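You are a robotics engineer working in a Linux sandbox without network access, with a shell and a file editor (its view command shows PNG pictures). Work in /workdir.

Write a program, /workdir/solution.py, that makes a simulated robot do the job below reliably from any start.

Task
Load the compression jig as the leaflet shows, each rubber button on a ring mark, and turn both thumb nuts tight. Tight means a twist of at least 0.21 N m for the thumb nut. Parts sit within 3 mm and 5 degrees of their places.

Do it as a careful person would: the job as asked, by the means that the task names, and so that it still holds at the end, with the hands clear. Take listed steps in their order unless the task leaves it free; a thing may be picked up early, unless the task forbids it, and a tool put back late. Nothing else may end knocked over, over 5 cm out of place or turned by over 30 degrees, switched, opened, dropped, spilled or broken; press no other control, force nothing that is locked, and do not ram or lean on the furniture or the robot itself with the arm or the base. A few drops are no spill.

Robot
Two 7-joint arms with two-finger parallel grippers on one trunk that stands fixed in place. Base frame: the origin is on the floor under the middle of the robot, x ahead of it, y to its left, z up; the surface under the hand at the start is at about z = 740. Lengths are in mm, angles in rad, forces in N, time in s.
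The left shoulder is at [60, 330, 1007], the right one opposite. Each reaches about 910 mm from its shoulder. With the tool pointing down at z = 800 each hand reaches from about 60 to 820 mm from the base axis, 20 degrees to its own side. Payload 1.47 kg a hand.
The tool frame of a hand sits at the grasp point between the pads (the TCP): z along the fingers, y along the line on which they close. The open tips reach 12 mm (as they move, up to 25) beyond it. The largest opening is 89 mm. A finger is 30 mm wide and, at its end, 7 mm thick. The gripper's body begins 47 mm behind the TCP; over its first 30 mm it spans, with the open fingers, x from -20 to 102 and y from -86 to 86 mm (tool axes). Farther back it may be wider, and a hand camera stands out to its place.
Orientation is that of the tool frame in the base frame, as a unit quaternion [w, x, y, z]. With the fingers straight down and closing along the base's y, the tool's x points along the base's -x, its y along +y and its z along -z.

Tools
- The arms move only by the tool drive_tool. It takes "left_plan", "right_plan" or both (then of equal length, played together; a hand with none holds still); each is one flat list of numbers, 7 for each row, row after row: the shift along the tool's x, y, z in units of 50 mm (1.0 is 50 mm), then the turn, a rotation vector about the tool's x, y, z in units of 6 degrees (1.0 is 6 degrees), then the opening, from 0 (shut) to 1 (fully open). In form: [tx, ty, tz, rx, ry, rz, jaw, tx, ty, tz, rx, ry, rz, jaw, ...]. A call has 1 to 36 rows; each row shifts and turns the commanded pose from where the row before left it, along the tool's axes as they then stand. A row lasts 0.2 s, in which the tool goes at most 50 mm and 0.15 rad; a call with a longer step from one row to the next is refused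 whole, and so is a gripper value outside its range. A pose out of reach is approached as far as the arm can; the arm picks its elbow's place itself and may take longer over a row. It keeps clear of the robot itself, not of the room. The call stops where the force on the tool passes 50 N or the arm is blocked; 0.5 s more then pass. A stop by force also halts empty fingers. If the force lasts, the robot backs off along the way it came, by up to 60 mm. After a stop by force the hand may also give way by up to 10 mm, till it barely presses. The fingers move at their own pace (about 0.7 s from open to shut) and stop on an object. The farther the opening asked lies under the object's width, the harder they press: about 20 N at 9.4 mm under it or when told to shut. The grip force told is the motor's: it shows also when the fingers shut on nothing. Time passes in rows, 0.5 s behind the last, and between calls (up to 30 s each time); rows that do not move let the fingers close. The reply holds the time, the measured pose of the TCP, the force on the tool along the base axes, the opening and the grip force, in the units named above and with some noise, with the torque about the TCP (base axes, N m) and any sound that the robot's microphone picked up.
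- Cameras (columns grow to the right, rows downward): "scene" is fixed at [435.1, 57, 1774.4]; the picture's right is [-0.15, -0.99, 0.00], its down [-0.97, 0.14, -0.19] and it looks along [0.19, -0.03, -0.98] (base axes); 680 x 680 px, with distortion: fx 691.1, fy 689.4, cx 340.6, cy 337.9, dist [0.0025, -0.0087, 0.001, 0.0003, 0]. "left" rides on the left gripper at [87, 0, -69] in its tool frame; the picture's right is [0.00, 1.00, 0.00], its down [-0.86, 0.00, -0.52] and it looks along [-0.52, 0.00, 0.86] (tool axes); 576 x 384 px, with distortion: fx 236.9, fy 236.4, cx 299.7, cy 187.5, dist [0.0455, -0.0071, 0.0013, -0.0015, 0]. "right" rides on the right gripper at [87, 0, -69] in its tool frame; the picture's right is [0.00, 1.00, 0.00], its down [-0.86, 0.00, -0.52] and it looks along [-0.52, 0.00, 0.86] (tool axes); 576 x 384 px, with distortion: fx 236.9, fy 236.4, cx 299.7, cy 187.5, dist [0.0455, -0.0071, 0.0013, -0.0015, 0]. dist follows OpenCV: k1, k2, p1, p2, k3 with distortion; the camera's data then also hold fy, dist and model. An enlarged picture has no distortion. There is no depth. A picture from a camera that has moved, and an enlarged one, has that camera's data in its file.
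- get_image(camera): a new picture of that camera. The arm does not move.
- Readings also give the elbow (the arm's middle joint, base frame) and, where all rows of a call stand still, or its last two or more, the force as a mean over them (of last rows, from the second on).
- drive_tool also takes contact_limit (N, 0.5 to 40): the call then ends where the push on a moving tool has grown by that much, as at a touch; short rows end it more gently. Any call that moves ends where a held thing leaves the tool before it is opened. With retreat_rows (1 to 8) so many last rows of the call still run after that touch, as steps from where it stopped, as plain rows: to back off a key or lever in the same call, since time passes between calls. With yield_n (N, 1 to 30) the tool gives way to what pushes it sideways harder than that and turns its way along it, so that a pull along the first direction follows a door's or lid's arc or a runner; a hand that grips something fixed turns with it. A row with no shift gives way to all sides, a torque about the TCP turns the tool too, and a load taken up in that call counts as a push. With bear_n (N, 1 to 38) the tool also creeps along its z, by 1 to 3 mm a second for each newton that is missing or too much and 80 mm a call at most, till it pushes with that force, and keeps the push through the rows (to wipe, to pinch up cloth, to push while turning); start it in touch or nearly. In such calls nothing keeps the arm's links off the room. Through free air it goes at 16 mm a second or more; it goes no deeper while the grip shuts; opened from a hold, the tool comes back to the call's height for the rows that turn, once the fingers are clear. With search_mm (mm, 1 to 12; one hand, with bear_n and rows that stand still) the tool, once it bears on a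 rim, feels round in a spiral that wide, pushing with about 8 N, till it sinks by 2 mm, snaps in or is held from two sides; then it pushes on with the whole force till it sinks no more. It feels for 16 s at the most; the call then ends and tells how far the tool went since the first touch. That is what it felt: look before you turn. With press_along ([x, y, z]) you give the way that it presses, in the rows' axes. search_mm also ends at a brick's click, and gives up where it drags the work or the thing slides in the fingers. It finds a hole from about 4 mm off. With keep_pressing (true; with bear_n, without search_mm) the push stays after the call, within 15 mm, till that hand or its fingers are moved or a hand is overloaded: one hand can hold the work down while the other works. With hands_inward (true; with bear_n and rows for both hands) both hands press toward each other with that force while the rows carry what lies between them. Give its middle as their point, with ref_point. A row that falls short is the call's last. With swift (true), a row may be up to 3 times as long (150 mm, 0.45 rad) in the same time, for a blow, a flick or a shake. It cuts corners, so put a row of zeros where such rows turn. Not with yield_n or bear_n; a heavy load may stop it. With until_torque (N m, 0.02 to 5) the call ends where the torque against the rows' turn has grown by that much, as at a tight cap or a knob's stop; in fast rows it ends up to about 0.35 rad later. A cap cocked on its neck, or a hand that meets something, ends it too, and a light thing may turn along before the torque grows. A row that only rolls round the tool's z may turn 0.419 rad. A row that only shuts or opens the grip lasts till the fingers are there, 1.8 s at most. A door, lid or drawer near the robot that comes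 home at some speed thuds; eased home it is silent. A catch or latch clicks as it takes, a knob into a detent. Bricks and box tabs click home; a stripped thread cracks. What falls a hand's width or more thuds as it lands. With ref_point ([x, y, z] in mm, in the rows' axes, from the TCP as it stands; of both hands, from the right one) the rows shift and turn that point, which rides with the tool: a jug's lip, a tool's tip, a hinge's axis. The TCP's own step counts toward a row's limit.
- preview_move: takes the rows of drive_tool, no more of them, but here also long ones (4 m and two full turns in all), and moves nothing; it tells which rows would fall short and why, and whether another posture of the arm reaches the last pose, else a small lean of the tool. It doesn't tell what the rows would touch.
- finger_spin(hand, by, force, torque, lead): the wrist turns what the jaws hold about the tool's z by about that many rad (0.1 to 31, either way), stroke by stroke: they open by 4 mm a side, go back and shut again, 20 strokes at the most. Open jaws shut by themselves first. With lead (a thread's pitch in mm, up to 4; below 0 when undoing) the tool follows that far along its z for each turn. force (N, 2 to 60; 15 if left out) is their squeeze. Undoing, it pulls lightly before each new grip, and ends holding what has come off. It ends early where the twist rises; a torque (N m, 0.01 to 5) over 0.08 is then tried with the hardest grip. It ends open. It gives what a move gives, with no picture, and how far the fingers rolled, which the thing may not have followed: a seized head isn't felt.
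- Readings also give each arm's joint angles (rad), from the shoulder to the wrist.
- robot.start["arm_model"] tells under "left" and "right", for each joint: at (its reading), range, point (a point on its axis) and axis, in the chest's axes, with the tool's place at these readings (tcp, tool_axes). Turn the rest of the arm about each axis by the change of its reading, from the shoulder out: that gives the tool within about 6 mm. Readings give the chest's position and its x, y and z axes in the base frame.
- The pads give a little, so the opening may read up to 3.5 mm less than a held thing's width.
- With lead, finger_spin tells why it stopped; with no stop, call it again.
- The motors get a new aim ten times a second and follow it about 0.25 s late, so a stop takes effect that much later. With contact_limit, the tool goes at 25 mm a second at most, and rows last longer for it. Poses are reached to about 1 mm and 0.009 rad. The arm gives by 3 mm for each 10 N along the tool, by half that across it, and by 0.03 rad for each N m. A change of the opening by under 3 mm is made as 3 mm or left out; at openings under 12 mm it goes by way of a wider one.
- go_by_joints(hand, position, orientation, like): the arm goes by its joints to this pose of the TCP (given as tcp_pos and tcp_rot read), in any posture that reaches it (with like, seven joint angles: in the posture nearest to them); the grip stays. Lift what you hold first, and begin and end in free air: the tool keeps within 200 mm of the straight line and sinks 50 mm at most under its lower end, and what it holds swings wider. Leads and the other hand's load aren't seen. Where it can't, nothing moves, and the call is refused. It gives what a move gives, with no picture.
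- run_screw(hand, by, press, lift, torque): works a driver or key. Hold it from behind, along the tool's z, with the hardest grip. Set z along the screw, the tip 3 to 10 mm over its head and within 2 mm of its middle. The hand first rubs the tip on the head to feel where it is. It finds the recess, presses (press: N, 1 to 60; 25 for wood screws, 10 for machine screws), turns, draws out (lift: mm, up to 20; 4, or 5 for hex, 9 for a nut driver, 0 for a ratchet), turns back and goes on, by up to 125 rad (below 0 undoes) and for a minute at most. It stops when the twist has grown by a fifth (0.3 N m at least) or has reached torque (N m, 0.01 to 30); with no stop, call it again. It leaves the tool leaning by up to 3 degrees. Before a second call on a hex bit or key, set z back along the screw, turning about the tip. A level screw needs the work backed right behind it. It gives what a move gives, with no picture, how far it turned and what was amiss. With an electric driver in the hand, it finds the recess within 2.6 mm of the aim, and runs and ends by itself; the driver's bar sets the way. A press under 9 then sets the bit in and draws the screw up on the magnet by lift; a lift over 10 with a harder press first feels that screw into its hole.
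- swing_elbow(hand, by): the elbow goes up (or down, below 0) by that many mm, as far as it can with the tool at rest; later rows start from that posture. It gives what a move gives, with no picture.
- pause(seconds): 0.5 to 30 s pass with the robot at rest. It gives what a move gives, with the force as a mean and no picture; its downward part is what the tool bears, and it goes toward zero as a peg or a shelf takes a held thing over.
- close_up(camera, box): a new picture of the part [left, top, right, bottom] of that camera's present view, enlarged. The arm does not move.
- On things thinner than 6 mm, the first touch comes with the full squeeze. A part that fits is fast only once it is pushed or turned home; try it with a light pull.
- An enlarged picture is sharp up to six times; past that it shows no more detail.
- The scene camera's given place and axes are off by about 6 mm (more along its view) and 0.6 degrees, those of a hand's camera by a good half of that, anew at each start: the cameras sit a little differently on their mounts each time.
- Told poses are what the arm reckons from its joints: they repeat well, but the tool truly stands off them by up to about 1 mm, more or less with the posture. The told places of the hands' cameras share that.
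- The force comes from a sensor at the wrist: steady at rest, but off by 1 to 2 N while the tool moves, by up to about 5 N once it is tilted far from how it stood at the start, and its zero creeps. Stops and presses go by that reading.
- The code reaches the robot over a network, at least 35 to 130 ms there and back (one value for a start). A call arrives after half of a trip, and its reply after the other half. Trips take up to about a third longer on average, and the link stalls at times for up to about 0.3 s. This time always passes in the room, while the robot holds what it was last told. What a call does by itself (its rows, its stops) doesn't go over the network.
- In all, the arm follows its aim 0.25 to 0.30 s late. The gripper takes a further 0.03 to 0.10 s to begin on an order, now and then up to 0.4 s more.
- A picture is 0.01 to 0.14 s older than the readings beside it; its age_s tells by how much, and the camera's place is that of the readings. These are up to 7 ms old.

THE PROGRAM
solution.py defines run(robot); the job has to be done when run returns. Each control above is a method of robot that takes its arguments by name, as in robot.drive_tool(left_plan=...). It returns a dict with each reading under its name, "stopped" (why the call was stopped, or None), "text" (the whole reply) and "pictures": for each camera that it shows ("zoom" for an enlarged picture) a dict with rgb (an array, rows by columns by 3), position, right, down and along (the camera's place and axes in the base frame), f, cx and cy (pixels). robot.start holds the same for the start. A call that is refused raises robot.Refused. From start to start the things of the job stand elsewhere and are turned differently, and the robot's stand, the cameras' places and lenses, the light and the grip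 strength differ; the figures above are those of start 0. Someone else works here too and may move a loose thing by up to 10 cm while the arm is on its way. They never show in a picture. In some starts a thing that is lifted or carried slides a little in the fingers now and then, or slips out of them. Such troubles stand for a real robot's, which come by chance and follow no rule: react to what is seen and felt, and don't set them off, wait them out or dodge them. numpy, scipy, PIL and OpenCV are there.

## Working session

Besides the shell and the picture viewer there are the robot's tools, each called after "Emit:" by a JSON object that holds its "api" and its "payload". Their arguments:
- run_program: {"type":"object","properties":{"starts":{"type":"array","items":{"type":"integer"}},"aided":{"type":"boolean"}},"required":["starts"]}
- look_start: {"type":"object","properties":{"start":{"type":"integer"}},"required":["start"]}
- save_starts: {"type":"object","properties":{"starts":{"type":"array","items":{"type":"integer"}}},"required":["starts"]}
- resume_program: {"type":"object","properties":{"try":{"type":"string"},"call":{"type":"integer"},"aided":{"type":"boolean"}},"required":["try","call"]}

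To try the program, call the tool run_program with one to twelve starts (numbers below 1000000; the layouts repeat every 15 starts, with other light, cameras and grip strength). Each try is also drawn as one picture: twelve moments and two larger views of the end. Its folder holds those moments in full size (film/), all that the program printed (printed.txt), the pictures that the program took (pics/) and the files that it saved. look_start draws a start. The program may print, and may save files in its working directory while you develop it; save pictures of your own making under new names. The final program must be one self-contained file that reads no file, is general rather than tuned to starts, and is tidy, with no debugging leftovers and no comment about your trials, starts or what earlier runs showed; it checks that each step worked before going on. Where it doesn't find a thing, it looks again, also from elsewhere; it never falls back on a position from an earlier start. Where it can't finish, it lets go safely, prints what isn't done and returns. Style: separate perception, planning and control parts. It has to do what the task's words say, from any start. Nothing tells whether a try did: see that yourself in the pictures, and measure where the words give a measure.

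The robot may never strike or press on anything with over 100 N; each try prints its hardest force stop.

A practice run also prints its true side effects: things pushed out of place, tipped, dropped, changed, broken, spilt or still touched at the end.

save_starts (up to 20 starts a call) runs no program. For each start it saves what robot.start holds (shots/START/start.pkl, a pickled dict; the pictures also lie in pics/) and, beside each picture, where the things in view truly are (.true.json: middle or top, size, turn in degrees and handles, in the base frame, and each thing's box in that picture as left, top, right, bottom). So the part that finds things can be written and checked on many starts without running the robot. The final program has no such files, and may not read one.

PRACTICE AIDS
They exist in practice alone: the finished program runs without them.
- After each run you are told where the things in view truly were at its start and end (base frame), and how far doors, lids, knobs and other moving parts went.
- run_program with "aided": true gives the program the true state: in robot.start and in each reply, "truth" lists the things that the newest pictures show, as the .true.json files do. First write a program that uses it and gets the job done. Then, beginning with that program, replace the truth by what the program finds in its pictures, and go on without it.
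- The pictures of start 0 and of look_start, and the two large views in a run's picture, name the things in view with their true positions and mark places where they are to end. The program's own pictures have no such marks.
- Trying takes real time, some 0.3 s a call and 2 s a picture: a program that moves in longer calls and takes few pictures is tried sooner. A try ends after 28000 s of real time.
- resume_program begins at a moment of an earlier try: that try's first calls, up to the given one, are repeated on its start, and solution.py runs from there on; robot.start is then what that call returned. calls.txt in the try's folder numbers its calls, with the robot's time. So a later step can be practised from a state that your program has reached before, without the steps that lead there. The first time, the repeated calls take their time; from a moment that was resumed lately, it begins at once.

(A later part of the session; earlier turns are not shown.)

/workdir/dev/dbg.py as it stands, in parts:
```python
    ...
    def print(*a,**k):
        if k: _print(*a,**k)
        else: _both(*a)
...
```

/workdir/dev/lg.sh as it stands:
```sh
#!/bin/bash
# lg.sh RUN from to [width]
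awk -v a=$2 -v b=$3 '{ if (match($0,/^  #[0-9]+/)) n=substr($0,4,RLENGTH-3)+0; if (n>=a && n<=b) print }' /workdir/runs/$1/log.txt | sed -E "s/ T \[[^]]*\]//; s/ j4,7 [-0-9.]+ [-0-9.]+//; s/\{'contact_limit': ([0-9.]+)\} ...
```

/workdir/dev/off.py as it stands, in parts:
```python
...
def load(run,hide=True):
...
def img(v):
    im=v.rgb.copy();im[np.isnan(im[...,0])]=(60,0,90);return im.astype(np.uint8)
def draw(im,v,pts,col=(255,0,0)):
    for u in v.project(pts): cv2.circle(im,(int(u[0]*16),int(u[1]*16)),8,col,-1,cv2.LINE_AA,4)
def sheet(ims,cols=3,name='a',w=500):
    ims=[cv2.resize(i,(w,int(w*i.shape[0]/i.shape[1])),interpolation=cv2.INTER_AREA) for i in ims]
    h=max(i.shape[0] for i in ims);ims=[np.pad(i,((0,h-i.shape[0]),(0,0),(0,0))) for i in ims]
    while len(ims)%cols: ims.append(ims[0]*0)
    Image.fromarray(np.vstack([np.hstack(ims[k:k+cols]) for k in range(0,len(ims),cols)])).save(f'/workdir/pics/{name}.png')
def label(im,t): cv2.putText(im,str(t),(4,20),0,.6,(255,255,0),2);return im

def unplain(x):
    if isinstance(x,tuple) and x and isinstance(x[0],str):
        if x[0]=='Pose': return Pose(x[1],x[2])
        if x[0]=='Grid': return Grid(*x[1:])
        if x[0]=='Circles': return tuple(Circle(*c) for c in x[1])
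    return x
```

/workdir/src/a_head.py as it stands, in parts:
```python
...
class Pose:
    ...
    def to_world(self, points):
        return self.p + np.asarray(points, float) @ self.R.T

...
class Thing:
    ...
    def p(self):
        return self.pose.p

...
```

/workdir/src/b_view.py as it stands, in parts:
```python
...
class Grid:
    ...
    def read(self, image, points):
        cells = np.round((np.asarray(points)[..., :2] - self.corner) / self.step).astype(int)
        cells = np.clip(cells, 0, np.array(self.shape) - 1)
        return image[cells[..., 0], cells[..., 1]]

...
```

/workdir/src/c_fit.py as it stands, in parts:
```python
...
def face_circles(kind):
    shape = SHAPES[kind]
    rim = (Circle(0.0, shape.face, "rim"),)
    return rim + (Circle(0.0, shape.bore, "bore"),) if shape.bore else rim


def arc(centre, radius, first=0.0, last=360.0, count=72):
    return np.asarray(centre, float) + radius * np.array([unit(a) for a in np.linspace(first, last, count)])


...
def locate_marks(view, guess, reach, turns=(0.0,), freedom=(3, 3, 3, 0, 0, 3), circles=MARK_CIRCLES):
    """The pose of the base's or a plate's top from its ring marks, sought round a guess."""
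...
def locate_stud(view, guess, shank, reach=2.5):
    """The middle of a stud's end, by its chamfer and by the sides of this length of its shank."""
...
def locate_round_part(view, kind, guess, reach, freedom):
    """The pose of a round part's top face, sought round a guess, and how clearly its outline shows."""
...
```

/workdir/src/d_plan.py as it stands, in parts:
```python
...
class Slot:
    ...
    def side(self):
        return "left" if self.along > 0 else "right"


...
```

View /workdir/pics/a.png

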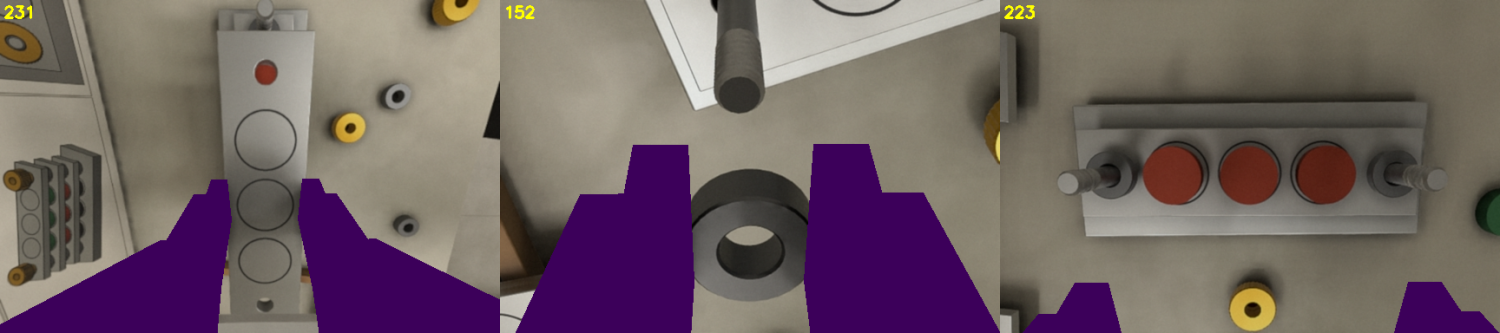

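```bash
cd /workdir; dev/lg.sh 022_start4034 62 78 200; grep -n "look" runs/022_start4031/log.txt | awk '{print $2}' | tr '\n' ' '; grep -B3 "stud does not show" runs/022_start4031/log.txt | grep look
```

```text
 #62 l n8 [675. -0.3 881.2] F [-0.3, 0.3, 0.4] w 88.9 0.0 
 #63 look l f432
 = jig [719.15 -0.43 756. ] 89.1 [-0.57 1.61 0. ] [0. 0. -0.84] q0.72
 = spacer_score q0.62
 = spacer_score q0.65
 = find_round_parts spa(648,-19)0.71
 = plan_filling l black(643,-176)>(718,-38) l24 h-40/-80 d0 r20.0/9.2
 #64 l n8 [640. -173.3 828.5] F [-0.4, 0.3, 0.3] w 38.7 0.1 
 #65 look l f237
 = find_kind bla(641,-178)0.96
 = round_part black [641.57 -177.81 752.5 ] [0.37 -0.01 0. ] q0.92
 = find_round_parts bla(642,-178)0.95 red(572,-230)0.75 gre(693,-202)0.97
 #66 l n5 [638.9 -175.7 787.3] F [-0.4, 0.1, -0.2] w 38.7 0.1 
 #67 l n7 [638.9 -175.2 770.2] F [-0.7, -0.1, 0.1] w 38.7 0.1 cl4.0 
 #68 l n1 [638.5 -175.6 771.1] F [0.0, -0.1, 0.8] w 27.6 24.5 
 #69 l n4 [638. -175.3 794.9] F [-0.2, 0.0, -0.1] w 27.6 23.9 
 #70 l n11 [711.4 2.5 872.5] F [-0.1, 0.1, 0.2] w 27.3 24.1 
 #71 look l f602
 = round_part black [711.93 -1.32 853.29] [0.08 -0.05 -0.61] q0.28
 = marks [719.67 -0.2 756. ] [0.25 -0.51 0. ] [0. 0. 0.03] q0.56
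 #72 l n10 [719.3 -34.3 802.9] F [-0.2, -0.2, -0.1] w 27.3 24.0 
 #73 l n8 [718.3 -34. 793.1] F [-0.5, -0.3, 0.7] w 27.3 23.9 cl3.0 STOP8 the force on the tool cha
!! Setback: the black part met something on its way down
 #74 l n14 [638.6 -175.6 785.4] F [-0.1, 0.5, -0.2] w 27.3 23.6 
 #75 l n7 [639. -175.5 776.6] F [-0.5, -0.5, 0.4] w 27.3 23.7 cl3.0 STOP7 the force on the tool cha
!! Setback: the black part met something on its way down
 #76 l n4 [637.8 -175.8 785.5] F [-0.4, -0.2, 0.3] w 27.3 23.9 
 #77 l n7 [638.6 -175.3 776.7] F [-0.1, -0.4, 0.3] w 27.3 23.6 cl3.0 STOP7 the force on the tool cha
!! Setback: the black part met something on its way down
 #78 l n4 [638.5 -175.9 785.7] F [-0.3, -0.3, -0.2] w 27.3 23.8 
#6 #8 #10 #13 #15 #17 #22 #28 #35 #41 #51 #62 #87 #89 #95 #102 #108 #114 #120 #127 #129 #135 #143 #149 #157 #163 #171 #177 #183 #189 #195 #201 #208 #211 #221 #227 #234 #236 #242 #250 #256 #265 #271 #279 #285 #291 #297 #303 #309 #316 #318 #327 #332 #335 #341 #347 #353 #364 #369 #372 #378 #385 #390 #393 #399 #406 #411 #414 #420 #427 #432 #435 #441 #447 #453 #464 #469 #472 #478 #485 #490 #493 #499   #378 look r f237
  #399 look r f237
  #420 look r f237
  #478 look r f237
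  #499 look r f237
```

```bash
cd /workdir; python - <<'E'
exec(open('dev/off.py').read())
V=load('022_start4034');W=load('022_start4031')
sheet([label(img(V[71]),71)]+[label(img(W[n]),n) for n in (318,353,378,399,441)],3)
T=pickle.load(open('runs/022_start4034/truth.pkl','rb'))
for n,name,t in T:
    if 63<=n<=80:
        print(n,name,[ (x['name'],x.get('middle') or x.get('top'),x.get('turn'),x.get('tilt')) for x in t if 'black' in x['name'] or 'button' in x['name']][:4])
print(T[-1][2][0])
E
```

```text
63 close_up [('rubber button', None, None, 0), ('rubber button', None, None, 0), ('rubber button', None, None, 0), ('rubber button', None, None, 0)]
64 drive_tool [('rubber button', None, None, 0), ('rubber button', None, None, 0), ('rubber button', None, None, 0), ('rubber button', None, None, 0)]
65 get_image [('rubber button', None, None, 0), ('rubber button', None, None, 0), ('rubber button', None, None, 0), ('rubber button', None, None, 0)]
66 drive_tool [('rubber button', None, None, 0), ('rubber button', None, None, 0), ('rubber button', None, None, 0), ('rubber button', None, None, 0)]
67 drive_tool [('rubber button', None, None, 0), ('rubber button', None, None, 0), ('rubber button', None, None, 0), ('rubber button', None, None, 0)]
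68 drive_tool [('rubber button', None, None, 0), ('rubber button', None, None, 0), ('rubber button', None, None, 0), ('rubber button', None, None, 0)]
69 drive_tool [('rubber button', None, None, 0), ('rubber button', None, None, 0), ('rubber button', None, None, 0), ('rubber button', None, None, 0)]
70 drive_tool [('rubber button', None, None, 0), ('rubber button', None, None, 0), ('rubber button', None, None, 0), ('rubber button', None, None, 0)]
71 close_up [('rubber button', None, None, 0), ('rubber button', None, None, 0), ('rubber button', None, None, 0), ('rubber button', None, None, 0)]
72 drive_tool [('rubber button', None, None, 0), ('rubber button', None, None, 0), ('rubber button', None, None, 0), ('rubber button', None, None, 0)]
73 drive_tool [('rubber button', None, None, 0), ('rubber button', None, None, 0), ('rubber button', None, None, 0), ('rubber button', None, None, 0)]
74 drive_tool [('rubber button', None, None, 0), ('rubber button', None, None, 0), ('rubber button', None, None, 0), ('rubber button', None, None, 0)]
75 drive_tool [('rubber button', None, None, 0), ('rubber button', None, None, 0), ('rubber button', None, None, 0), ('rubber button', None, None, 0)]
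76 drive_tool [('rubber button', None, None, 0), ('rubber button', None, None, 0), ('rubber button', None, None, 0), ('rubber button', None, None, 0)]
77 drive_tool [('rubber button', None, None, 0), ('rubber button', None, None, 0), ('rubber button', None, None, 0), ('rubber button', None, None, 0)]
78 drive_tool [('rubber button', None, None, 0), ('rubber button', None, None, 0), ('rubber button', None, None, 0), ('rubber button', None, None, 0)]
79 drive_tool [('rubber button', None, None, 0), ('rubber button', None, None, 0), ('rubber button', None, None, 0), ('rubber button', None, None, 0)]
80 drive_tool [('rubber button', None, None, 0), ('rubber button', None, None, 0), ('rubber button', None, None, 0), ('rubber button', None, None, 0)]
{'name': 'jig base', 'centre': [720.0, 0.0, 785.0], 'size': [200.0, 76.0, 90.0], 'yaw': -91.0, 'tilt': 0, 'foot_top_z': [740.0, 830.0]}
```

View /workdir/pics/a.png

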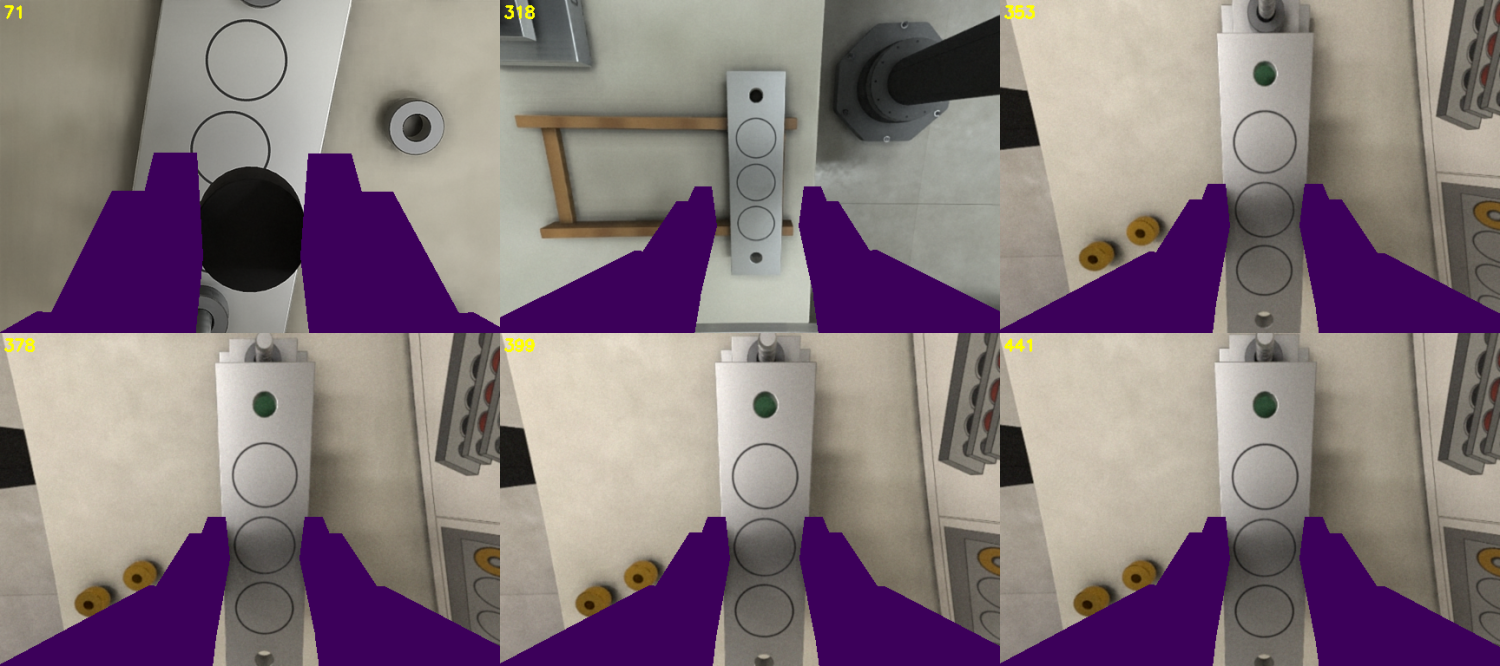

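```bash
cd /workdir; cat > dev/tr.py <<'E'
import pickle,sys,numpy as np
run,a,b,word=sys.argv[1],int(sys.argv[2]),int(sys.argv[3]),sys.argv[4]
T=pickle.load(open(f'/workdir/runs/{run}/truth.pkl','rb'))
last=[]
for n,name,t in T:
    if a<=n<=b:
        now=[(x['name'],tuple(x['centre']),x['yaw'],x['tilt']) for x in t if word in x['name']]
        new=[x for x in now if not any(x[0]==y[0] and np.abs(np.subtract(x[1],y[1])).max()<0.9 and x[3]==y[3] for y in last)]
        if new: print(n,name[:5],' | '.join('%s %s y%d t%s'%(x[0][-6:],list(x[1]),x[2],x[3]) for x in new))
        last=now+[y for y in last if not new]
E
python dev/tr.py 022_start4034 66 80 button | cut -c1-250; python dev/tr.py 022_start4011 148 160 spacer | cut -c1-300;  python dev/tr.py 022_start4011 170 182 spacer | cut -c1-300
```

```text
66 drive button [642.0, -178.0, 746.0] y-104 t0 | button [698.0, -254.0, 746.0] y-84 t0 | button [853.0, -293.0, 746.0] y-52 t0 | button [572.0, -231.0, 746.0] y-107 t0 | button [747.0, -322.0, 746.0] y-66 t0 | button [750.0, -154.0, 746.0] y-100 t0 
69 drive button [641.0, -177.0, 770.0] y-104 t0
70 drive button [712.0, 0.0, 842.0] y-144 t0
72 drive button [720.0, -37.0, 772.0] y-144 t0
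73 drive button [720.0, -37.0, 762.0] y-144 t0
74 drive button [641.0, -178.0, 755.0] y-103 t0
75 drive button [642.0, -178.0, 746.0] y-103 t0
76 drive button [641.0, -178.0, 755.0] y-103 t0
77 drive button [642.0, -177.0, 746.0] y-103 t0
78 drive button [641.0, -178.0, 755.0] y-103 t0
79 drive button [642.0, -178.0, 746.0] y-103 t0
80 drive button [641.0, -177.0, 755.0] y-103 t0
148 drive r ring [553.0, 113.0, 745.0] y-65 t0 | r ring [718.0, -75.0, 761.0] y-102 t0 | r ring [631.0, 65.0, 745.0] y-106 t0 | r ring [719.0, 69.0, 761.0] y-93 t0
149 drive r ring [631.0, 66.0, 745.0] y-106 t0
150 drive r ring [630.0, 66.0, 768.0] y-106 t0
151 drive r ring [699.0, 75.0, 846.0] y-107 t0
153 drive r ring [721.0, 69.0, 842.0] y-107 t0
154 drive r ring [721.0, 69.0, 835.0] y-107 t0
155 drive r ring [720.0, 69.0, 829.0] y-106 t2
156 drive r ring [720.0, 69.0, 824.0] y-106 t2
158 drive r ring [720.0, 69.0, 841.0] y-106 t2
159 drive r ring [633.0, 66.0, 761.0] y-106 t2
160 drive r ring [633.0, 64.0, 747.0] y-106 t2
170 get_i r ring [553.0, 113.0, 745.0] y-65 t0 | r ring [718.0, -75.0, 761.0] y-102 t0 | r ring [632.0, 64.0, 745.0] y-104 t0 | r ring [719.0, 69.0, 761.0] y-93 t0
173 drive r ring [632.0, 63.0, 745.0] y-104 t0
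174 drive r ring [632.0, 63.0, 769.0] y-104 t1
175 drive r ring [700.0, 76.0, 846.0] y-104 t1
177 drive r ring [721.0, 69.0, 842.0] y-105 t1
178 drive r ring [720.0, 69.0, 832.0] y-104 t0
179 drive r ring [720.0, 69.0, 812.0] y-104 t1
180 drive r ring [720.0, 69.0, 804.0] y-104 t1
181 drive r ring [720.0, 69.0, 785.0] y-104 t1
182 drive r ring [719.0, 69.0, 781.0] y-102 t0
```

```bash
cd /workdir; cat > dev/slides.py <<'E'
import pickle,sys,glob,re,numpy as np,os
np.set_printoptions(precision=1,suppress=True)
for run in sorted(glob.glob('/workdir/runs/02[0-9]_*')+glob.glob('/workdir/runs/01[0-3]_*')):
    if not os.path.exists(run+'/truth.pkl'): continue
    T={n:t for n,name,t in pickle.load(open(run+'/truth.pkl','rb'))}
    prev={}
    for line in open(run+'/log.txt'):
        m=re.match(r'  #(\d+) drive (\w) t\d+ n\d+ \[([^\]]*)\].* w ([\d.]+) ([\d.]+)',line)
        if not m: continue
        n=int(m[1]);h=m[2];p=np.array(m[3].split(),float);w=float(m[4]);f=float(m[5])
        if f<8 or n not in T: prev.pop(h,None);continue
        c=[x for x in T[n] if 'jig' not in x['name'] and 'rack' not in x['name'] and np.hypot(*(np.array(x['centre'])-p)[:2])<22]
        if w<5 and h in prev: print(run[-13:],n,'LOST',prev[h][1],'at',p); prev.pop(h);continue
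        if not c: continue
        x=min(c,key=lambda x:np.linalg.norm(np.array(x['centre'])-p+[0,0,22]))
        o=np.array(x['centre'])-p;cur=(np.array([np.hypot(*o[:2]),o[2]]),x['name'],x['tilt'],w)
        if h in prev and prev[h][1]==cur[1] and (abs(cur[0]-prev[h][0]).max()>2.2 or abs(cur[2]-prev[h][2])>3) and 'stopped' not in line:
            print(run[-13:],n,h,x['name'],prev[h][0],'->',cur[0],'tilt',prev[h][2],cur[2],'w',prev[h][3],w,'z',p[2])
        prev[h]=cur
E
python dev/slides.py
```

```text
020_start4006 154 l spacer ring [  18.4 -108.5] -> [   0.4 -102.7] tilt 0 0 w 22.9 22.9 z 863.7
020_start4006 155 l spacer ring [   0.4 -102.7] -> [  0.3 -92.9] tilt 0 0 w 22.9 22.9 z 853.9
020_start4006 156 l spacer ring [  0.3 -92.9] -> [  1.1 -44. ] tilt 0 0 w 22.9 22.9 z 805.0
020_start4006 207 l rubber button [  8.7 -79.7] -> [ 10.6 -72. ] tilt 0 0 w 45.9 45.9 z 855.0
020_start4006 208 l rubber button [ 10.6 -72. ] -> [  9.8 -62.5] tilt 0 0 w 45.9 45.9 z 845.5
020_start4006 209 l rubber button [  9.8 -62.5] -> [ 10.5 -26.5] tilt 0 0 w 45.9 45.9 z 809.5
020_start4006 301 l spacer ring [ 17.  -68.7] -> [  0.4 -62.8] tilt 0 0 w 28.5 28.5 z 863.8
020_start4006 321 r spacer ring [ 17.6 -68.4] -> [  0.7 -62.5] tilt 0 0 w 29.4 29.4 z 863.5
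020_start4009 91 r rubber button [  2.4 -21.7] -> [  2.1 -25.1] tilt 0 0 w 27.6 27.6 z 800.1
020_start4009 103 r rubber button [  1.1 -22.5] -> [  1.1 -26.2] tilt 1 0 w 27.9 27.6 z 802.2
020_start4009 255 l rubber button [  4.7 -80. ] -> [  7.7 -72.2] tilt 0 0 w 45.9 45.9 z 855.2
020_start4009 256 l rubber button [  7.7 -72.2] -> [  7.9 -62.8] tilt 0 0 w 45.9 45.9 z 845.8
020_start4009 257 l rubber button [  7.9 -62.8] -> [  8.1 -27.2] tilt 0 0 w 45.9 45.9 z 810.2
020_start4009 269 r spacer ring [ 20.2 -88.5] -> [  0.5 -82.8] tilt 0 0 w 23.6 23.6 z 863.8
020_start4009 270 r spacer ring [  0.5 -82.8] -> [  1.2 -72.4] tilt 0 0 w 23.6 23.6 z 853.4
020_start4009 271 r spacer ring [  1.2 -72.4] -> [  1.1 -45.8] tilt 0 0 w 23.6 23.6 z 826.8
020_start4009 399 l spacer ring [ 16.6 -68.7] -> [  2.1 -63.4] tilt 0 0 w 29.4 29.4 z 864.4
020_start4009 419 r spacer ring [ 16.5 -90.6] -> [  2.4 -84.3] tilt 0 0 w 28.5 28.5 z 865.3
020_start4009 421 r spacer ring [  2.7 -77.5] -> [  2.8 -90.3] tilt 0 0 w 28.5 28.5 z 871.3
020_start4009 422 r spacer ring [  2.8 -90.3] -> [ 13.7 -90.5] tilt 0 0 w 28.5 28.5 z 871.5
020_start4009 424 r spacer ring [ 13.7 -90.5] -> [  3.5 -88.4] tilt 0 0 w 28.5 28.5 z 869.4
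020_start4015 72 l rubber button [  2.9 -24.4] -> [  2.5 -28. ] tilt 0 0 w 27.6 27.1 z 873.0
020_start4015 224 l rubber button [  6.3 -78.5] -> [  7.8 -72.4] tilt 0 0 w 46.1 46.1 z 855.4
020_start4015 225 l rubber button [  7.8 -72.4] -> [  7.8 -61.7] tilt 0 0 w 46.1 46.1 z 844.7
020_start4015 226 l rubber button [  7.8 -61.7] -> [  7.7 -26.5] tilt 0 0 w 46.1 46.1 z 809.5
020_start4015 318 l spacer ring [ 17.2 -69.7] -> [  0.9 -64.4] tilt 0 0 w 30.0 30.0 z 865.4
020_start4015 320 l spacer ring [  0.6 -58. ] -> [  0.6 -70.2] tilt 0 0 w 30.0 30.0 z 871.2
020_start4015 321 l spacer ring [  0.6 -70.2] -> [ 16.2 -70.9] tilt 0 0 w 30.0 30.0 z 871.9
020_start4015 323 l spacer ring [ 16.2 -70.9] -> [  1.2 -63.8] tilt 0 0 w 30.0 30.0 z 864.8
020_start4015 343 r spacer ring [ 18.4 -69.2] -> [  0.8 -63.1] tilt 0 0 w 28.8 28.8 z 864.1
020_start4018 144 l rubber button [   4.4 -100. ] -> [  8.6 -94.2] tilt 0 0 w 46.0 46.0 z 856.2
020_start4018 145 l rubber button [  8.6 -94.2] -> [  9.  -83.5] tilt 0 0 w 46.0 46.0 z 845.5
020_start4018 146 l rubber button [  9.  -83.5] -> [  8.9 -27.2] tilt 0 0 w 46.0 46.0 z 789.2
020_start4018 255 r spacer ring [ 18.4 -89.5] -> [  1.4 -81. ] tilt 0 0 w 23.2 23.2 z 862.0
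020_start4018 256 r spacer ring [  1.4 -81. ] -> [  1.7 -71.9] tilt 0 0 w 23.2 23.2 z 852.9
020_start4018 257 r spacer ring [  1.7 -71.9] -> [  1.2 -44. ] tilt 0 0 w 23.2 23.2 z 825.0
020_start4018 349 l spacer ring [ 15.2 -69.1] -> [  1.2 -64.1] tilt 0 0 w 30.0 30.0 z 865.1
020_start4018 369 r spacer ring [ 17.5 -88.4] -> [  1.4 -82.3] tilt 0 0 w 28.3 28.3 z 863.3
022_start4005 112 l rubber button [   3.  -101.2] -> [  5.5 -92.8] tilt 0 0 w 46.1 46.1 z 854.8
022_start4005 113 l rubber button [  5.5 -92.8] -> [  5.2 -83. ] tilt 0 0 w 46.1 46.1 z 845.0
022_start4005 114 l rubber button [  5.2 -83. ] -> [  6.1 -27.8] tilt 0 0 w 46.1 46.1 z 789.8
022_start4005 287 l spacer ring [ 17.8 -68.5] -> [  1.3 -64.7] tilt 0 0 w 28.7 28.7 z 865.7
022_start4005 290 LOST spacer ring at [722.   67.5 871.2]
022_start4005 307 l spacer ring [ 18.3 -70.3] -> [  0.9 -64.1] tilt 0 0 w 29.2 29.2 z 865.1
022_start4005 310 LOST spacer ring at [720.5  67.6 871.9]
022_start4005 361 l spacer ring [ 18.3 -68.9] -> [  3.6 -57.9] tilt 0 0 w 28.4 28.4 z 858.9
022_start4005 363 l spacer ring [  3.8 -57.9] -> [  3.1 -69.9] tilt 0 0 w 28.4 28.4 z 870.9
022_start4005 364 l spacer ring [  3.1 -69.9] -> [ 20.3 -63.5] tilt 0 0 w 28.4 28.4 z 864.5
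022_start4005 366 l spacer ring [ 20.3 -63.5] -> [  3.4 -57.9] tilt 0 0 w 28.4 28.4 z 858.9
022_start4005 368 l spacer ring [  3.5 -57.9] -> [  3.8 -69.8] tilt 0 0 w 28.4 28.4 z 870.8
022_start4005 369 l spacer ring [  3.8 -69.8] -> [ 20.1 -64.2] tilt 0 0 w 28.4 28.4 z 865.2
022_start4005 371 l spacer ring [ 20.1 -64.2] -> [  3.8 -57.6] tilt 0 0 w 28.4 28.4 z 858.6
022_start4005 373 l spacer ring [  3.9 -57.6] -> [  3.9 -69.6] tilt 0 0 w 28.4 28.4 z 870.6
022_start4011 139 r spacer ring [  17.2 -107.4] -> [   0.6 -101. ] tilt 0 0 w 23.6 23.6 z 862.0
022_start4011 140 r spacer ring [   0.6 -101. ] -> [  0.3 -91.6] tilt 0 0 w 23.6 23.6 z 852.6
022_start4011 141 r spacer ring [  0.3 -91.6] -> [  0.1 -43.2] tilt 0 0 w 23.6 23.1 z 804.2
022_start4021 168 r rubber button [  0.7 -21.7] -> [  0.5 -25.7] tilt 0 0 w 27.5 27.2 z 869.7
022_start4021 209 l rubber button [  5.3 -79. ] -> [  8.3 -72.2] tilt 0 0 w 46.1 46.1 z 855.2
022_start4021 210 l rubber button [  8.3 -72.2] -> [  8.  -62.8] tilt 0 0 w 46.1 46.1 z 845.8
022_start4021 211 l rubber button [  8.  -62.8] -> [  7.8 -26.7] tilt 0 0 w 46.1 46.1 z 809.7
022_start4021 223 r spacer ring [ 19.3 -88. ] -> [  1.  -81.6] tilt 0 0 w 24.0 24.0 z 862.6
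022_start4021 224 r spacer ring [  1.  -81.6] -> [  1.2 -70.9] tilt 0 0 w 24.0 24.0 z 851.9
022_start4021 225 r spacer ring [  1.2 -70.9] -> [  1.4 -43.8] tilt 0 0 w 24.0 24.0 z 824.8
022_start4021 235 LOST spacer ring at [689.1  75.  873.6]
022_start4021 341 l spacer ring [ 16.4 -70.1] -> [  1.8 -65. ] tilt 180 180 w 28.4 28.4 z 866.0
022_start4021 343 l spacer ring [  2.1 -58.4] -> [  2.1 -69.9] tilt 180 180 w 28.4 28.4 z 870.9
022_start4021 344 l spacer ring [  2.1 -69.9] -> [ 14.8 -71.9] tilt 180 180 w 28.4 28.4 z 872.9
022_start4021 346 l spacer ring [ 14.8 -71.9] -> [  2.6 -64.4] tilt 180 180 w 28.4 28.4 z 865.4
022_start4021 348 l spacer ring [  2.5 -58.5] -> [  2.5 -70.5] tilt 180 180 w 28.4 28.4 z 871.5
022_start4021 349 l spacer ring [  2.5 -70.5] -> [ 14.6 -71.2] tilt 180 180 w 28.4 28.4 z 872.2
022_start4021 351 l spacer ring [ 14.6 -71.2] -> [  1.8 -64.5] tilt 180 180 w 28.4 28.4 z 865.5
022_start4021 371 r spacer ring [ 17.4 -88.5] -> [  0.4 -81.5] tilt 0 0 w 29.6 29.6 z 862.5
022_start4024 126 l steel plate [  6.5 -15.6] -> [  6.8 -18.2] tilt 0 1 w 46.1 46.1 z 856.2
022_start4024 154 l spacer ring [  19.8 -108.4] -> [   2.2 -103.8] tilt 0 0 w 23.0 23.0 z 864.8
022_start4024 155 l spacer ring [   2.2 -103.8] -> [  2.6 -93.2] tilt 0 0 w 23.0 23.0 z 854.2
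022_start4024 156 l spacer ring [  2.6 -93.2] -> [  2.5 -45.1] tilt 0 0 w 23.0 23.0 z 806.1
022_start4024 242 l rubber button [  2.9 -80.3] -> [  3.1 -72.4] tilt 0 0 w 46.1 46.1 z 855.4
022_start4024 245 l rubber button [  2.9 -70.7] -> [  3.1 -81.9] tilt 0 0 w 46.1 46.1 z 864.9
022_start4024 248 l rubber button [  1.3 -79.8] -> [  3.9 -72.4] tilt 0 0 w 46.1 46.1 z 855.4
022_start4024 249 l rubber button [  3.9 -72.4] -> [  4.1 -61.8] tilt 0 0 w 46.1 46.1 z 844.8
022_start4024 444 l rubber button [  0.6 -25.3] -> [  3.9 -26.2] tilt 0 0 w 28.2 28.2 z 785.2
022_start4024 518 l rubber button [  3.9 -25.5] -> [  1.4 -24.6] tilt 0 1 w 28.2 28.2 z 873.6
022_start4024 532 l rubber button [  0.8 -24.4] -> [  3.9 -25.8] tilt 1 1 w 28.2 28.2 z 784.8
022_start4024 542 l rubber button [  3.9 -25.4] -> [  1.3 -25.3] tilt 0 1 w 28.2 28.2 z 872.3
022_start4024 556 l rubber button [  0.8 -24.9] -> [  3.4 -26.2] tilt 0 1 w 28.2 28.2 z 785.2
022_start4024 566 l rubber button [  3.5 -25. ] -> [  0.9 -25.4] tilt 0 1 w 28.2 28.2 z 873.4
022_start4024 654 l rubber button [  0.6 -24.8] -> [  3.5 -26. ] tilt 1 0 w 27.5 27.5 z 785.0
022_start4024 706 l rubber button [  3.5 -25.6] -> [  0.4 -24.9] tilt 0 1 w 28.2 28.2 z 873.9
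022_start4024 720 LOST rubber button at [631.5  77.  785. ]
022_start4024 734 l rubber button [  4. -25.] -> [  0.5 -24.7] tilt 1 1 w 28.2 27.5 z 873.7
022_start4024 766 l steel plate [  6.7 -18.5] -> [  6.8 -23.9] tilt 0 1 w 46.1 46.1 z 789.9
022_start4027 111 l steel plate [  7.1 -16.4] -> [  7.2 -22.9] tilt 0 0 w 45.9 45.9 z 862.9
022_start4027 127 r spacer ring [  17.7 -108.1] -> [   1.3 -101.7] tilt 0 0 w 24.1 24.1 z 862.7
022_start4027 129 r spacer ring [  2.1 -95.2] -> [  1.9 -91.8] tilt 0 0 w 24.1 24.1 z 852.8
022_start4027 130 r spacer ring [  1.9 -91.8] -> [  2.2 -43.8] tilt 0 0 w 24.1 24.1 z 804.8
022_start4027 142 l spacer ring [  20.7 -108.9] -> [   1.6 -103.9] tilt 0 0 w 24.1 24.1 z 864.9
022_start4027 145 l spacer ring [  2.  -96.7] -> [   1.6 -106.1] tilt 0 0 w 24.1 24.1 z 867.1
022_start4027 146 l spacer ring [   1.6 -106.1] -> [  19.6 -110.7] tilt 0 0 w 24.1 24.1 z 871.7
022_start4027 148 l spacer ring [  19.6 -110.7] -> [   2.1 -100.7] tilt 0 0 w 24.1 24.1 z 861.7
022_start4027 149 l spacer ring [   2.1 -100.7] -> [  1.  -91.1] tilt 0 0 w 24.1 24.1 z 852.1
022_start4027 150 l spacer ring [  1.  -91.1] -> [  1.1 -43.8] tilt 0 0 w 24.1 24.1 z 804.8
022_start4027 201 l rubber button [  6.2 -79.9] -> [  7.4 -72.9] tilt 0 0 w 45.9 45.9 z 855.9
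022_start4027 202 l rubber button [  7.4 -72.9] -> [  7.6 -62.5] tilt 0 0 w 45.9 45.9 z 845.5
022_start4027 203 l rubber button [  7.6 -62.5] -> [  7.3 -27.6] tilt 0 0 w 45.9 45.9 z 810.6
022_start4027 321 l spacer ring [ 18.4 -68.7] -> [  2.3 -64.6] tilt 0 0 w 29.7 29.7 z 865.6
022_start4027 323 l spacer ring [  2.2 -58.1] -> [  2.2 -69.7] tilt 0 0 w 29.7 29.7 z 870.7
022_start4027 324 l spacer ring [  2.2 -69.7] -> [ 14.9 -71.3] tilt 0 0 w 29.7 29.7 z 872.3
022_start4027 326 l spacer ring [ 14.9 -71.3] -> [  1.8 -64.7] tilt 0 0 w 29.7 29.7 z 865.7
022_start4027 346 r spacer ring [ 18.9 -69.6] -> [  0.8 -62. ] tilt 0 0 w 28.4 28.4 z 863.0
022_start4027 348 r spacer ring [  1.  -56.6] -> [  1.2 -68.5] tilt 0 0 w 28.4 28.4 z 869.5
022_start4027 349 r spacer ring [  1.2 -68.5] -> [ 16.2 -69.4] tilt 0 0 w 28.4 28.4 z 870.4
022_start4027 351 r spacer ring [ 16.2 -69.4] -> [  0.5 -62.8] tilt 0 0 w 28.4 28.4 z 863.8
022_start4028 275 l rubber button [  6.7 -59.9] -> [  9.2 -53.7] tilt 0 0 w 46.0 46.0 z 856.7
022_start4028 276 l rubber button [  9.2 -53.7] -> [  8.4 -43.1] tilt 0 0 w 46.0 46.0 z 846.1
022_start4028 277 l rubber button [  8.4 -43.1] -> [  8.2 -27. ] tilt 0 0 w 46.0 46.0 z 830.0
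022_start4028 288 l spacer ring [ 17.  -69.3] -> [  2.5 -64.1] tilt 0 0 w 29.2 29.2 z 865.1
022_start4028 290 l spacer ring [  2.7 -57.9] -> [  2.3 -69.9] tilt 0 0 w 29.2 29.2 z 870.9
022_start4028 291 l spacer ring [  2.3 -69.9] -> [ 15.1 -71.2] tilt 0 0 w 29.2 29.2 z 872.2
022_start4028 293 l spacer ring [ 15.1 -71.2] -> [  2.9 -63.5] tilt 0 0 w 29.2 29.2 z 864.5
022_start4028 295 l spacer ring [  2.7 -58. ] -> [  2.3 -69.9] tilt 0 0 w 29.2 29.2 z 870.9
022_start4028 296 l spacer ring [  2.3 -69.9] -> [ 15.2 -70.9] tilt 0 0 w 29.2 29.2 z 871.9
022_start4028 298 l spacer ring [ 15.2 -70.9] -> [  1.6 -63.6] tilt 0 0 w 29.2 29.2 z 864.6
022_start4028 300 l spacer ring [  1.7 -56.9] -> [  1.7 -69.4] tilt 0 0 w 29.2 29.2 z 870.4
022_start4028 319 l spacer ring [ 17.4 -69.6] -> [  1.8 -62.8] tilt 0 0 w 28.8 28.8 z 863.8
022_start4028 321 l spacer ring [  1.3 -56.4] -> [  1.3 -68.8] tilt 0 0 w 28.8 28.8 z 869.8
022_start4028 322 l spacer ring [  1.3 -68.8] -> [ 15.8 -70.2] tilt 0 0 w 28.8 28.8 z 871.2
022_start4028 324 l spacer ring [ 15.8 -70.2] -> [  1.8 -62.4] tilt 0 0 w 28.8 28.8 z 863.4
022_start4028 344 r spacer ring [ 17.2 -69.3] -> [  0.6 -63.3] tilt 0 0 w 30.0 30.0 z 864.3
022_start4029 40 LOST spacer ring at [673.1  22.2 794.4]
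022_start4029 143 l rubber button [   5.6 -100.6] -> [  7.8 -93.5] tilt 0 0 w 46.1 46.1 z 855.5
022_start4029 144 l rubber button [  7.8 -93.5] -> [  7.8 -83.5] tilt 0 0 w 46.1 46.1 z 845.5
022_start4029 145 l rubber button [  7.8 -83.5] -> [  8. -28.] tilt 0 0 w 46.1 46.1 z 790.0
022_start4029 157 r spacer ring [  18.  -108.5] -> [   0.7 -101.9] tilt 0 0 w 23.0 23.0 z 862.9
022_start4029 158 r spacer ring [   0.7 -101.9] -> [  0.7 -90. ] tilt 0 0 w 23.0 23.0 z 851.0
022_start4029 159 r spacer ring [  0.7 -90. ] -> [  1.3 -43.3] tilt 0 0 w 23.0 23.0 z 804.3
022_start4029 238 r spacer ring [  19.  -109.1] -> [   1. -101.] tilt 0 0 w 23.8 23.8 z 862.0
022_start4029 239 r spacer ring [   1. -101.] -> [  1.4 -90.6] tilt 0 0 w 23.8 23.8 z 851.6
022_start4029 240 r spacer ring [  1.4 -90.6] -> [  1.4 -63.3] tilt 0 0 w 23.8 23.8 z 824.3
022_start4029 302 l steel plate [  8.6 -16.4] -> [  8.4 -20.5] tilt 0 0 w 46.1 46.1 z 798.5
022_start4029 318 l spacer ring [ 16.  -68.8] -> [  2.8 -63.3] tilt 0 0 w 28.8 28.8 z 864.3
022_start4029 320 l spacer ring [  3.  -57.2] -> [  2.9 -69.7] tilt 0 0 w 28.8 28.8 z 870.7
022_start4029 321 l spacer ring [  2.9 -69.7] -> [ 13.9 -70.3] tilt 0 0 w 28.8 28.8 z 871.3
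022_start4029 323 l spacer ring [ 13.9 -70.3] -> [  2.6 -63.8] tilt 0 0 w 28.8 28.8 z 864.8
022_start4029 325 l spacer ring [  3.4 -57.2] -> [  2.6 -69.8] tilt 0 0 w 28.8 28.8 z 870.8
022_start4029 326 l spacer ring [  2.6 -69.8] -> [ 13.6 -70.7] tilt 0 0 w 28.8 28.8 z 871.7
022_start4029 328 l spacer ring [ 13.6 -70.7] -> [  2.7 -64. ] tilt 0 0 w 28.8 28.8 z 865.0
022_start4029 331 LOST spacer ring at [721.3  67.  870.5]
022_start4029 375 l spacer ring [ 18.3 -69.1] -> [  2.7 -64.3] tilt 0 0 w 29.5 29.5 z 865.3
022_start4029 377 l spacer ring [  3.1 -57.6] -> [  3.  -69.7] tilt 0 0 w 29.5 29.5 z 870.7
022_start4029 378 l spacer ring [  3.  -69.7] -> [ 14.6 -70.8] tilt 0 0 w 29.5 29.5 z 871.8
022_start4029 380 l spacer ring [ 14.6 -70.8] -> [  2.6 -64.2] tilt 0 0 w 29.5 29.5 z 865.2
022_start4029 382 l spacer ring [  3.1 -57.6] -> [  2.4 -69.7] tilt 0 0 w 29.5 29.5 z 870.7
022_start4029 383 l spacer ring [  2.4 -69.7] -> [ 13.7 -71.1] tilt 0 0 w 29.5 29.5 z 872.1
022_start4029 385 l spacer ring [ 13.7 -71.1] -> [  2.6 -63.9] tilt 0 0 w 29.5 29.5 z 864.9
022_start4029 387 l spacer ring [  2.3 -57.6] -> [  2.2 -69.1] tilt 0 0 w 29.5 29.5 z 870.1
022_start4029 406 l spacer ring [ 17.7 -68.7] -> [  2.5 -64.3] tilt 0 0 w 29.5 29.5 z 865.3
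022_start4029 408 l spacer ring [  3.4 -58.3] -> [  3.2 -70. ] tilt 0 0 w 29.5 29.5 z 871.0
022_start4029 409 l spacer ring [  3.2 -70. ] -> [ 14.4 -71.7] tilt 0 0 w 29.5 29.5 z 872.7
022_start4029 411 l spacer ring [ 14.4 -71.7] -> [  2.5 -64.5] tilt 0 0 w 29.5 29.5 z 865.5
022_start4029 413 l spacer ring [  2.2 -57.7] -> [  1.9 -69.8] tilt 0 0 w 29.5 29.5 z 870.8
022_start4029 414 l spacer ring [  1.9 -69.8] -> [ 13.  -71.6] tilt 0 0 w 29.5 29.5 z 872.6
022_start4029 416 l spacer ring [ 13.  -71.6] -> [  2.1 -64.9] tilt 0 0 w 29.5 29.5 z 865.9
022_start4029 418 l spacer ring [  2.5 -58.6] -> [  2.1 -69.6] tilt 0 0 w 29.2 29.2 z 870.6
022_start4029 437 l spacer ring [ 19.4 -69.2] -> [  2.  -63.8] tilt 0 0 w 28.8 28.8 z 864.8
022_start4029 439 l spacer ring [  2.4 -57.4] -> [  1.9 -69.5] tilt 0 0 w 28.8 28.8 z 870.5
022_start4029 440 l spacer ring [  1.9 -69.5] -> [ 14.7 -70.1] tilt 0 0 w 28.8 28.8 z 871.1
022_start4029 442 l spacer ring [ 14.7 -70.1] -> [  1.8 -64.4] tilt 0 0 w 28.8 28.8 z 865.4
022_start4031 136 l rubber button [   5.5 -100.7] -> [  8.2 -93.9] tilt 0 0 w 46.1 46.1 z 855.9
022_start4031 137 l rubber button [  8.2 -93.9] -> [  7.4 -83.8] tilt 0 0 w 46.1 46.1 z 845.8
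022_start4031 138 l rubber button [  7.4 -83.8] -> [  8.5 -28.7] tilt 0 0 w 46.1 46.1 z 790.7
022_start4031 150 r spacer ring [  16.8 -108. ] -> [   1.7 -101.5] tilt 0 0 w 23.5 23.5 z 862.5
022_start4031 151 r spacer ring [   1.7 -101.5] -> [  1.8 -92.1] tilt 0 0 w 23.5 23.5 z 853.1
022_start4031 152 r spacer ring [  1.8 -92.1] -> [  1.4 -43.4] tilt 0 0 w 23.5 23.5 z 804.4
022_start4031 164 l spacer ring [  18.5 -107.9] -> [   2.1 -102.5] tilt 0 0 w 23.5 23.5 z 863.5
022_start4031 165 l spacer ring [   2.1 -102.5] -> [  1.2 -91.8] tilt 0 0 w 23.5 23.5 z 852.8
022_start4031 166 l spacer ring [  1.2 -91.8] -> [  0.8 -43.2] tilt 0 0 w 23.5 23.5 z 804.2
022_start4031 311 r rubber button [  2.4 -24.4] -> [  3.4 -27.4] tilt 0 0 w 27.6 27.1 z 830.4
022_start4031 342 r steel plate [  7.4 -17.4] -> [  7. -23.] tilt 0 0 w 46.1 46.1 z 857.0
022_start4032 323 l rubber button [  4.7 -79.5] -> [  5.  -73.3] tilt 0 0 w 45.8 45.8 z 856.3
022_start4032 324 l rubber button [  5.  -73.3] -> [  6.9 -60.7] tilt 0 0 w 45.8 45.8 z 843.7
022_start4032 325 l rubber button [  6.9 -60.7] -> [  6.  -26.6] tilt 0 0 w 45.8 45.8 z 809.6
022_start4032 417 l spacer ring [ 18.9 -70. ] -> [  2.6 -64.9] tilt 0 0 w 28.7 28.7 z 865.9
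022_start4032 419 l spacer ring [  3.4 -58.9] -> [  2.5 -71.2] tilt 0 0 w 28.7 28.7 z 872.2
022_start4032 420 l spacer ring [  2.5 -71.2] -> [ 13.9 -71.8] tilt 0 0 w 28.7 28.7 z 872.8
022_start4032 422 l spacer ring [ 13.9 -71.8] -> [  2.1 -65.6] tilt 0 0 w 28.7 28.7 z 866.6
022_start4032 442 r spacer ring [ 17.7 -70.8] -> [  0.4 -61.9] tilt 0 0 w 30.1 30.1 z 862.9
022_start4034 70 l rubber button [  3.4 -24.9] -> [  2.6 -30.5] tilt 0 0 w 27.6 27.3 z 872.5
```

```bash
cd /workdir; dev/lg.sh 022_start4028 281 301 150; python dev/tr.py 022_start4028 282 301 nut | cut -c1-120;  python dev/tr.py 022_start4028 282 301 jig | cut -c1-120
```

```text
 #281 look l f237
 = find_kind nut(584,-113)0.95
 = round_part nut [583.74 -112.74 757. ] [0.14 0.46 0. ] q0.94
 = find_round_parts nut(584,-113)0.95 spa(514,-77)0.68
 #282 l n5 [583.6 -113.4 790.7] F [0.0, -0.2, -0.4] w 39.5 0.1 
 #283 l n9 [584.1 -113.1 769.1] F [0.1, -0.1, -0.4] w 39.5 0.0 cl4.0 
 #284 l n1 [584. -113. 769.] F [0.0, 0.0, -0.3] w 29.2 25.0 
 #285 l n4 [584.2 -112.4 793.1] F [0.0, -0.2, -1.1] w 29.2 25.0 
 #286 l n13 [703.8 77.1 870.3] F [-0.3, -0.3, -1.0] w 29.2 24.7 
 #287 look l f726
 = round_part nut [702.09 77.89 856.89] [-1.46 0.23 -1.41] q0.70
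 = stud [720. 71.12 829.5 ] [-0.3 -0.16 0. ] q0.70
 #288 l n6 [721.9 70.3 865.1] F [0.0, 0.0, -1.1] w 29.2 24.6 
 #289 l n12 [721.7 69.9 858.9] F [-0.2, 0.1, -0.2] w 29.2 24.9 cl3.0 STOP10 the force on the tool cha
 #290 l n3 [721.7 70.4 870.9] F [-0.2, -0.1, -1.2] w 29.2 25.0 
 #291 l n4 [705.6 76.5 872.2] F [-0.2, -0.1, -1.3] w 29.2 24.9 
 #292 look l f740
 = round_part nut [703.82 77.43 858.88] [-0.11 0.11 0.09] q0.75
 = stud [719.8 71.44 829.5 ] [-0.2 0.32 0. ] q0.75
 #293 l n6 [722. 69.9 864.5] F [-0.2, -0.2, -1.1] w 29.2 24.8 
 #294 l n11 [722. 70.2 859. ] F [0.0, -0.1, 0.0] w 29.2 24.5 cl3.0 STOP9 the force on the tool cha
 #295 l n3 [721.8 70.6 870.9] F [-0.2, -0.2, -1.1] w 29.2 24.6 
 #296 l n4 [705.2 75.5 871.9] F [-0.1, -0.1, -1.1] w 29.2 24.7 
 #297 look l f744
 = round_part nut [703.69 76.2 858.73] [0.24 -0.2 0.16] q0.75
 = stud [719.77 71.18 829.5 ] [-0.03 -0.26 0. ] q0.73
 #298 l n6 [721.3 71.1 864.6] F [-0.2, -0.1, -1.1] w 29.2 24.4 
 #299 l n11 [721.2 70.8 857.9] F [-0.6, 0.0, -1.2] w 29.2 24.7 cl3.0 STOP10 the force on the tool cha
 #300 l n3 [720.9 70.6 870.4] F [-0.1, 0.0, -1.2] w 29.2 25.0 
!! Setback: the nut does not go over its stud
 #301 l n13 [585.4 -113.2 783.4] F [0.0, 0.1, -1.1] w 29.2 24.8 
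282 drive g base [720.0, -1.0, 785.0] y-90 t0
```

```bash
cd /workdir; python - <<'E'
exec(open('dev/off.py').read())
V=load('022_start4028')
ims=[]
for n in (287,292,297):
    v=V[n];im=img(v)
    for name,a in v.args:
        a=[unplain(x) for x in a]
        if name=='locate_round_part':
            p,s=locate_round_part(v,*a)
            for c in face_circles(a[0]): draw(im,v,p.to_world(arc(np.zeros(3),c.radius,count=40)))
        if name=='locate_stud':
            p,s=locate_stud(v,*a); draw(im,v,arc(p,3.96,count=24),(0,255,0))
    ims.append(label(im,n))
sheet(ims,3,w=576)
E
```

```text
(no output)
```

View /workdir/pics/a.png

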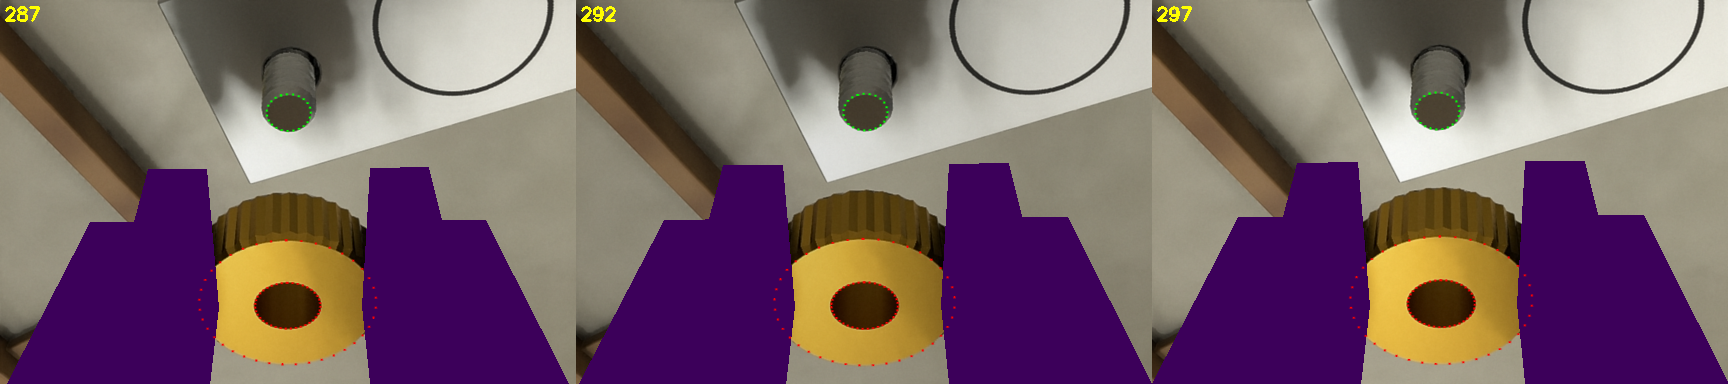

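```bash
cd /workdir; cat > dev/t8.py <<'E'
exec(open('/workdir/dev/off.py').read())
import re
for run in sorted(glob.glob('/workdir/runs/022_*')):
    run=run.split('/')[-1]
    cal=[l.strip()[18:] for l in open(f'/workdir/runs/{run}/log.txt') if 'calibrate_mount' in l]
    print(run[-4:],[re.findall(r'\[([^\]]*)\]',c)[2].split()[2] for c in cal][:2],end=' ')
    V=load(run);S={}
    for n,v in V.items():
        for name,a in v.args:
            a=[unplain(x) for x in a]
            if name=='locate_round_part' and a[3][2]==1.5 and a[0] in('nut','spacer'):
                p,s=locate_round_part(v,a[0],a[1],a[2],(3,3,0,0,0,0))
                p2,s=locate_round_part(v,a[0],a[1],a[2],(5,5,5,0,0,0))
                d=v.tool.R.T@(p.p-a[1].p)
                S.setdefault((v.side[0],a[0][:3]),[]).append((d[0],p2.p[2]-a[1].p[2]))
            if name=='locate_marks' and len(a)==5 and a[1]==16:
                p,s=locate_marks(v,a[0],16,a[2],(3,3,5,0,0,3),a[4])
                S.setdefault((v.side[0],'pla'),[]).append((0,p.p[2]-762))
    print(' '.join('%s%s %s'%(*k,np.median(x,0).round(1)) for k,x in sorted(S.items())))
E
python dev/t8.py 2>&1 | sed 's/  */ /g'
```

```text
4005 ['756.15', '755.79'] lnut [ 0. -0.1] lpla [ 0. -1.2] lspa [-0. -1.3] rspa [ 0.3 -0.4]
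4011 ['756.09', '755.97'] lpla [ 0. -2.] lspa [-0.1 -1.2] rspa [-0.1 0.1]
4021 ['755.84', '755.91'] lnut [ 0.2 -0.2] lpla [ 0. -0.7] lspa [0.2 0.2] rnut [ 0.7 -0.9] rspa [ 0.4 -0.4]
4022 ['755.89', '756.16'] lspa [0.2 0.2] rspa [-0. -0.4]
4023 ['757.6', '757.59'] 
4024 ['755.15', '755.85'] lpla [0. 3.7] lspa [-1. 0.8] rspa [ 0.7 -0.2]
4027 ['755.73', '755.91'] lnut [ 0. -0.9] lpla [ 0. -0.5] lspa [-0.1 -0.1] rnut [-0.2 -0.2] rspa [ 0.2 -0.7]
4028 ['755.9', '756.06'] lnut [0. 0.1] lpla [ 0. -0.6] lspa [ 0. -0.5] rnut [ 0.1 -1.9] rspa [ 0.4 -0.4]
4029 ['756.14', '756.43'] lnut [ 0.1 -0.2] lpla [ 0. -0.2] lspa [ 0.1 -0.4] rspa [-0.3 0.6]
4031 ['755.77', '755.86'] lpla [ 0. -0.4] lspa [ 0.5 -1. ] rpla [0. 1.] rspa [ 0.5 -0.6]
4032 ['755.65', '755.74'] lnut [-0.1 -1. ] lpla [ 0. -0.5] lspa [ 0.3 -1.7] rnut [0.6 0. ] rspa [ 0.2 -0.8]
4034 ['755.79', '756.02'] rspa [0.1 0.1]
```

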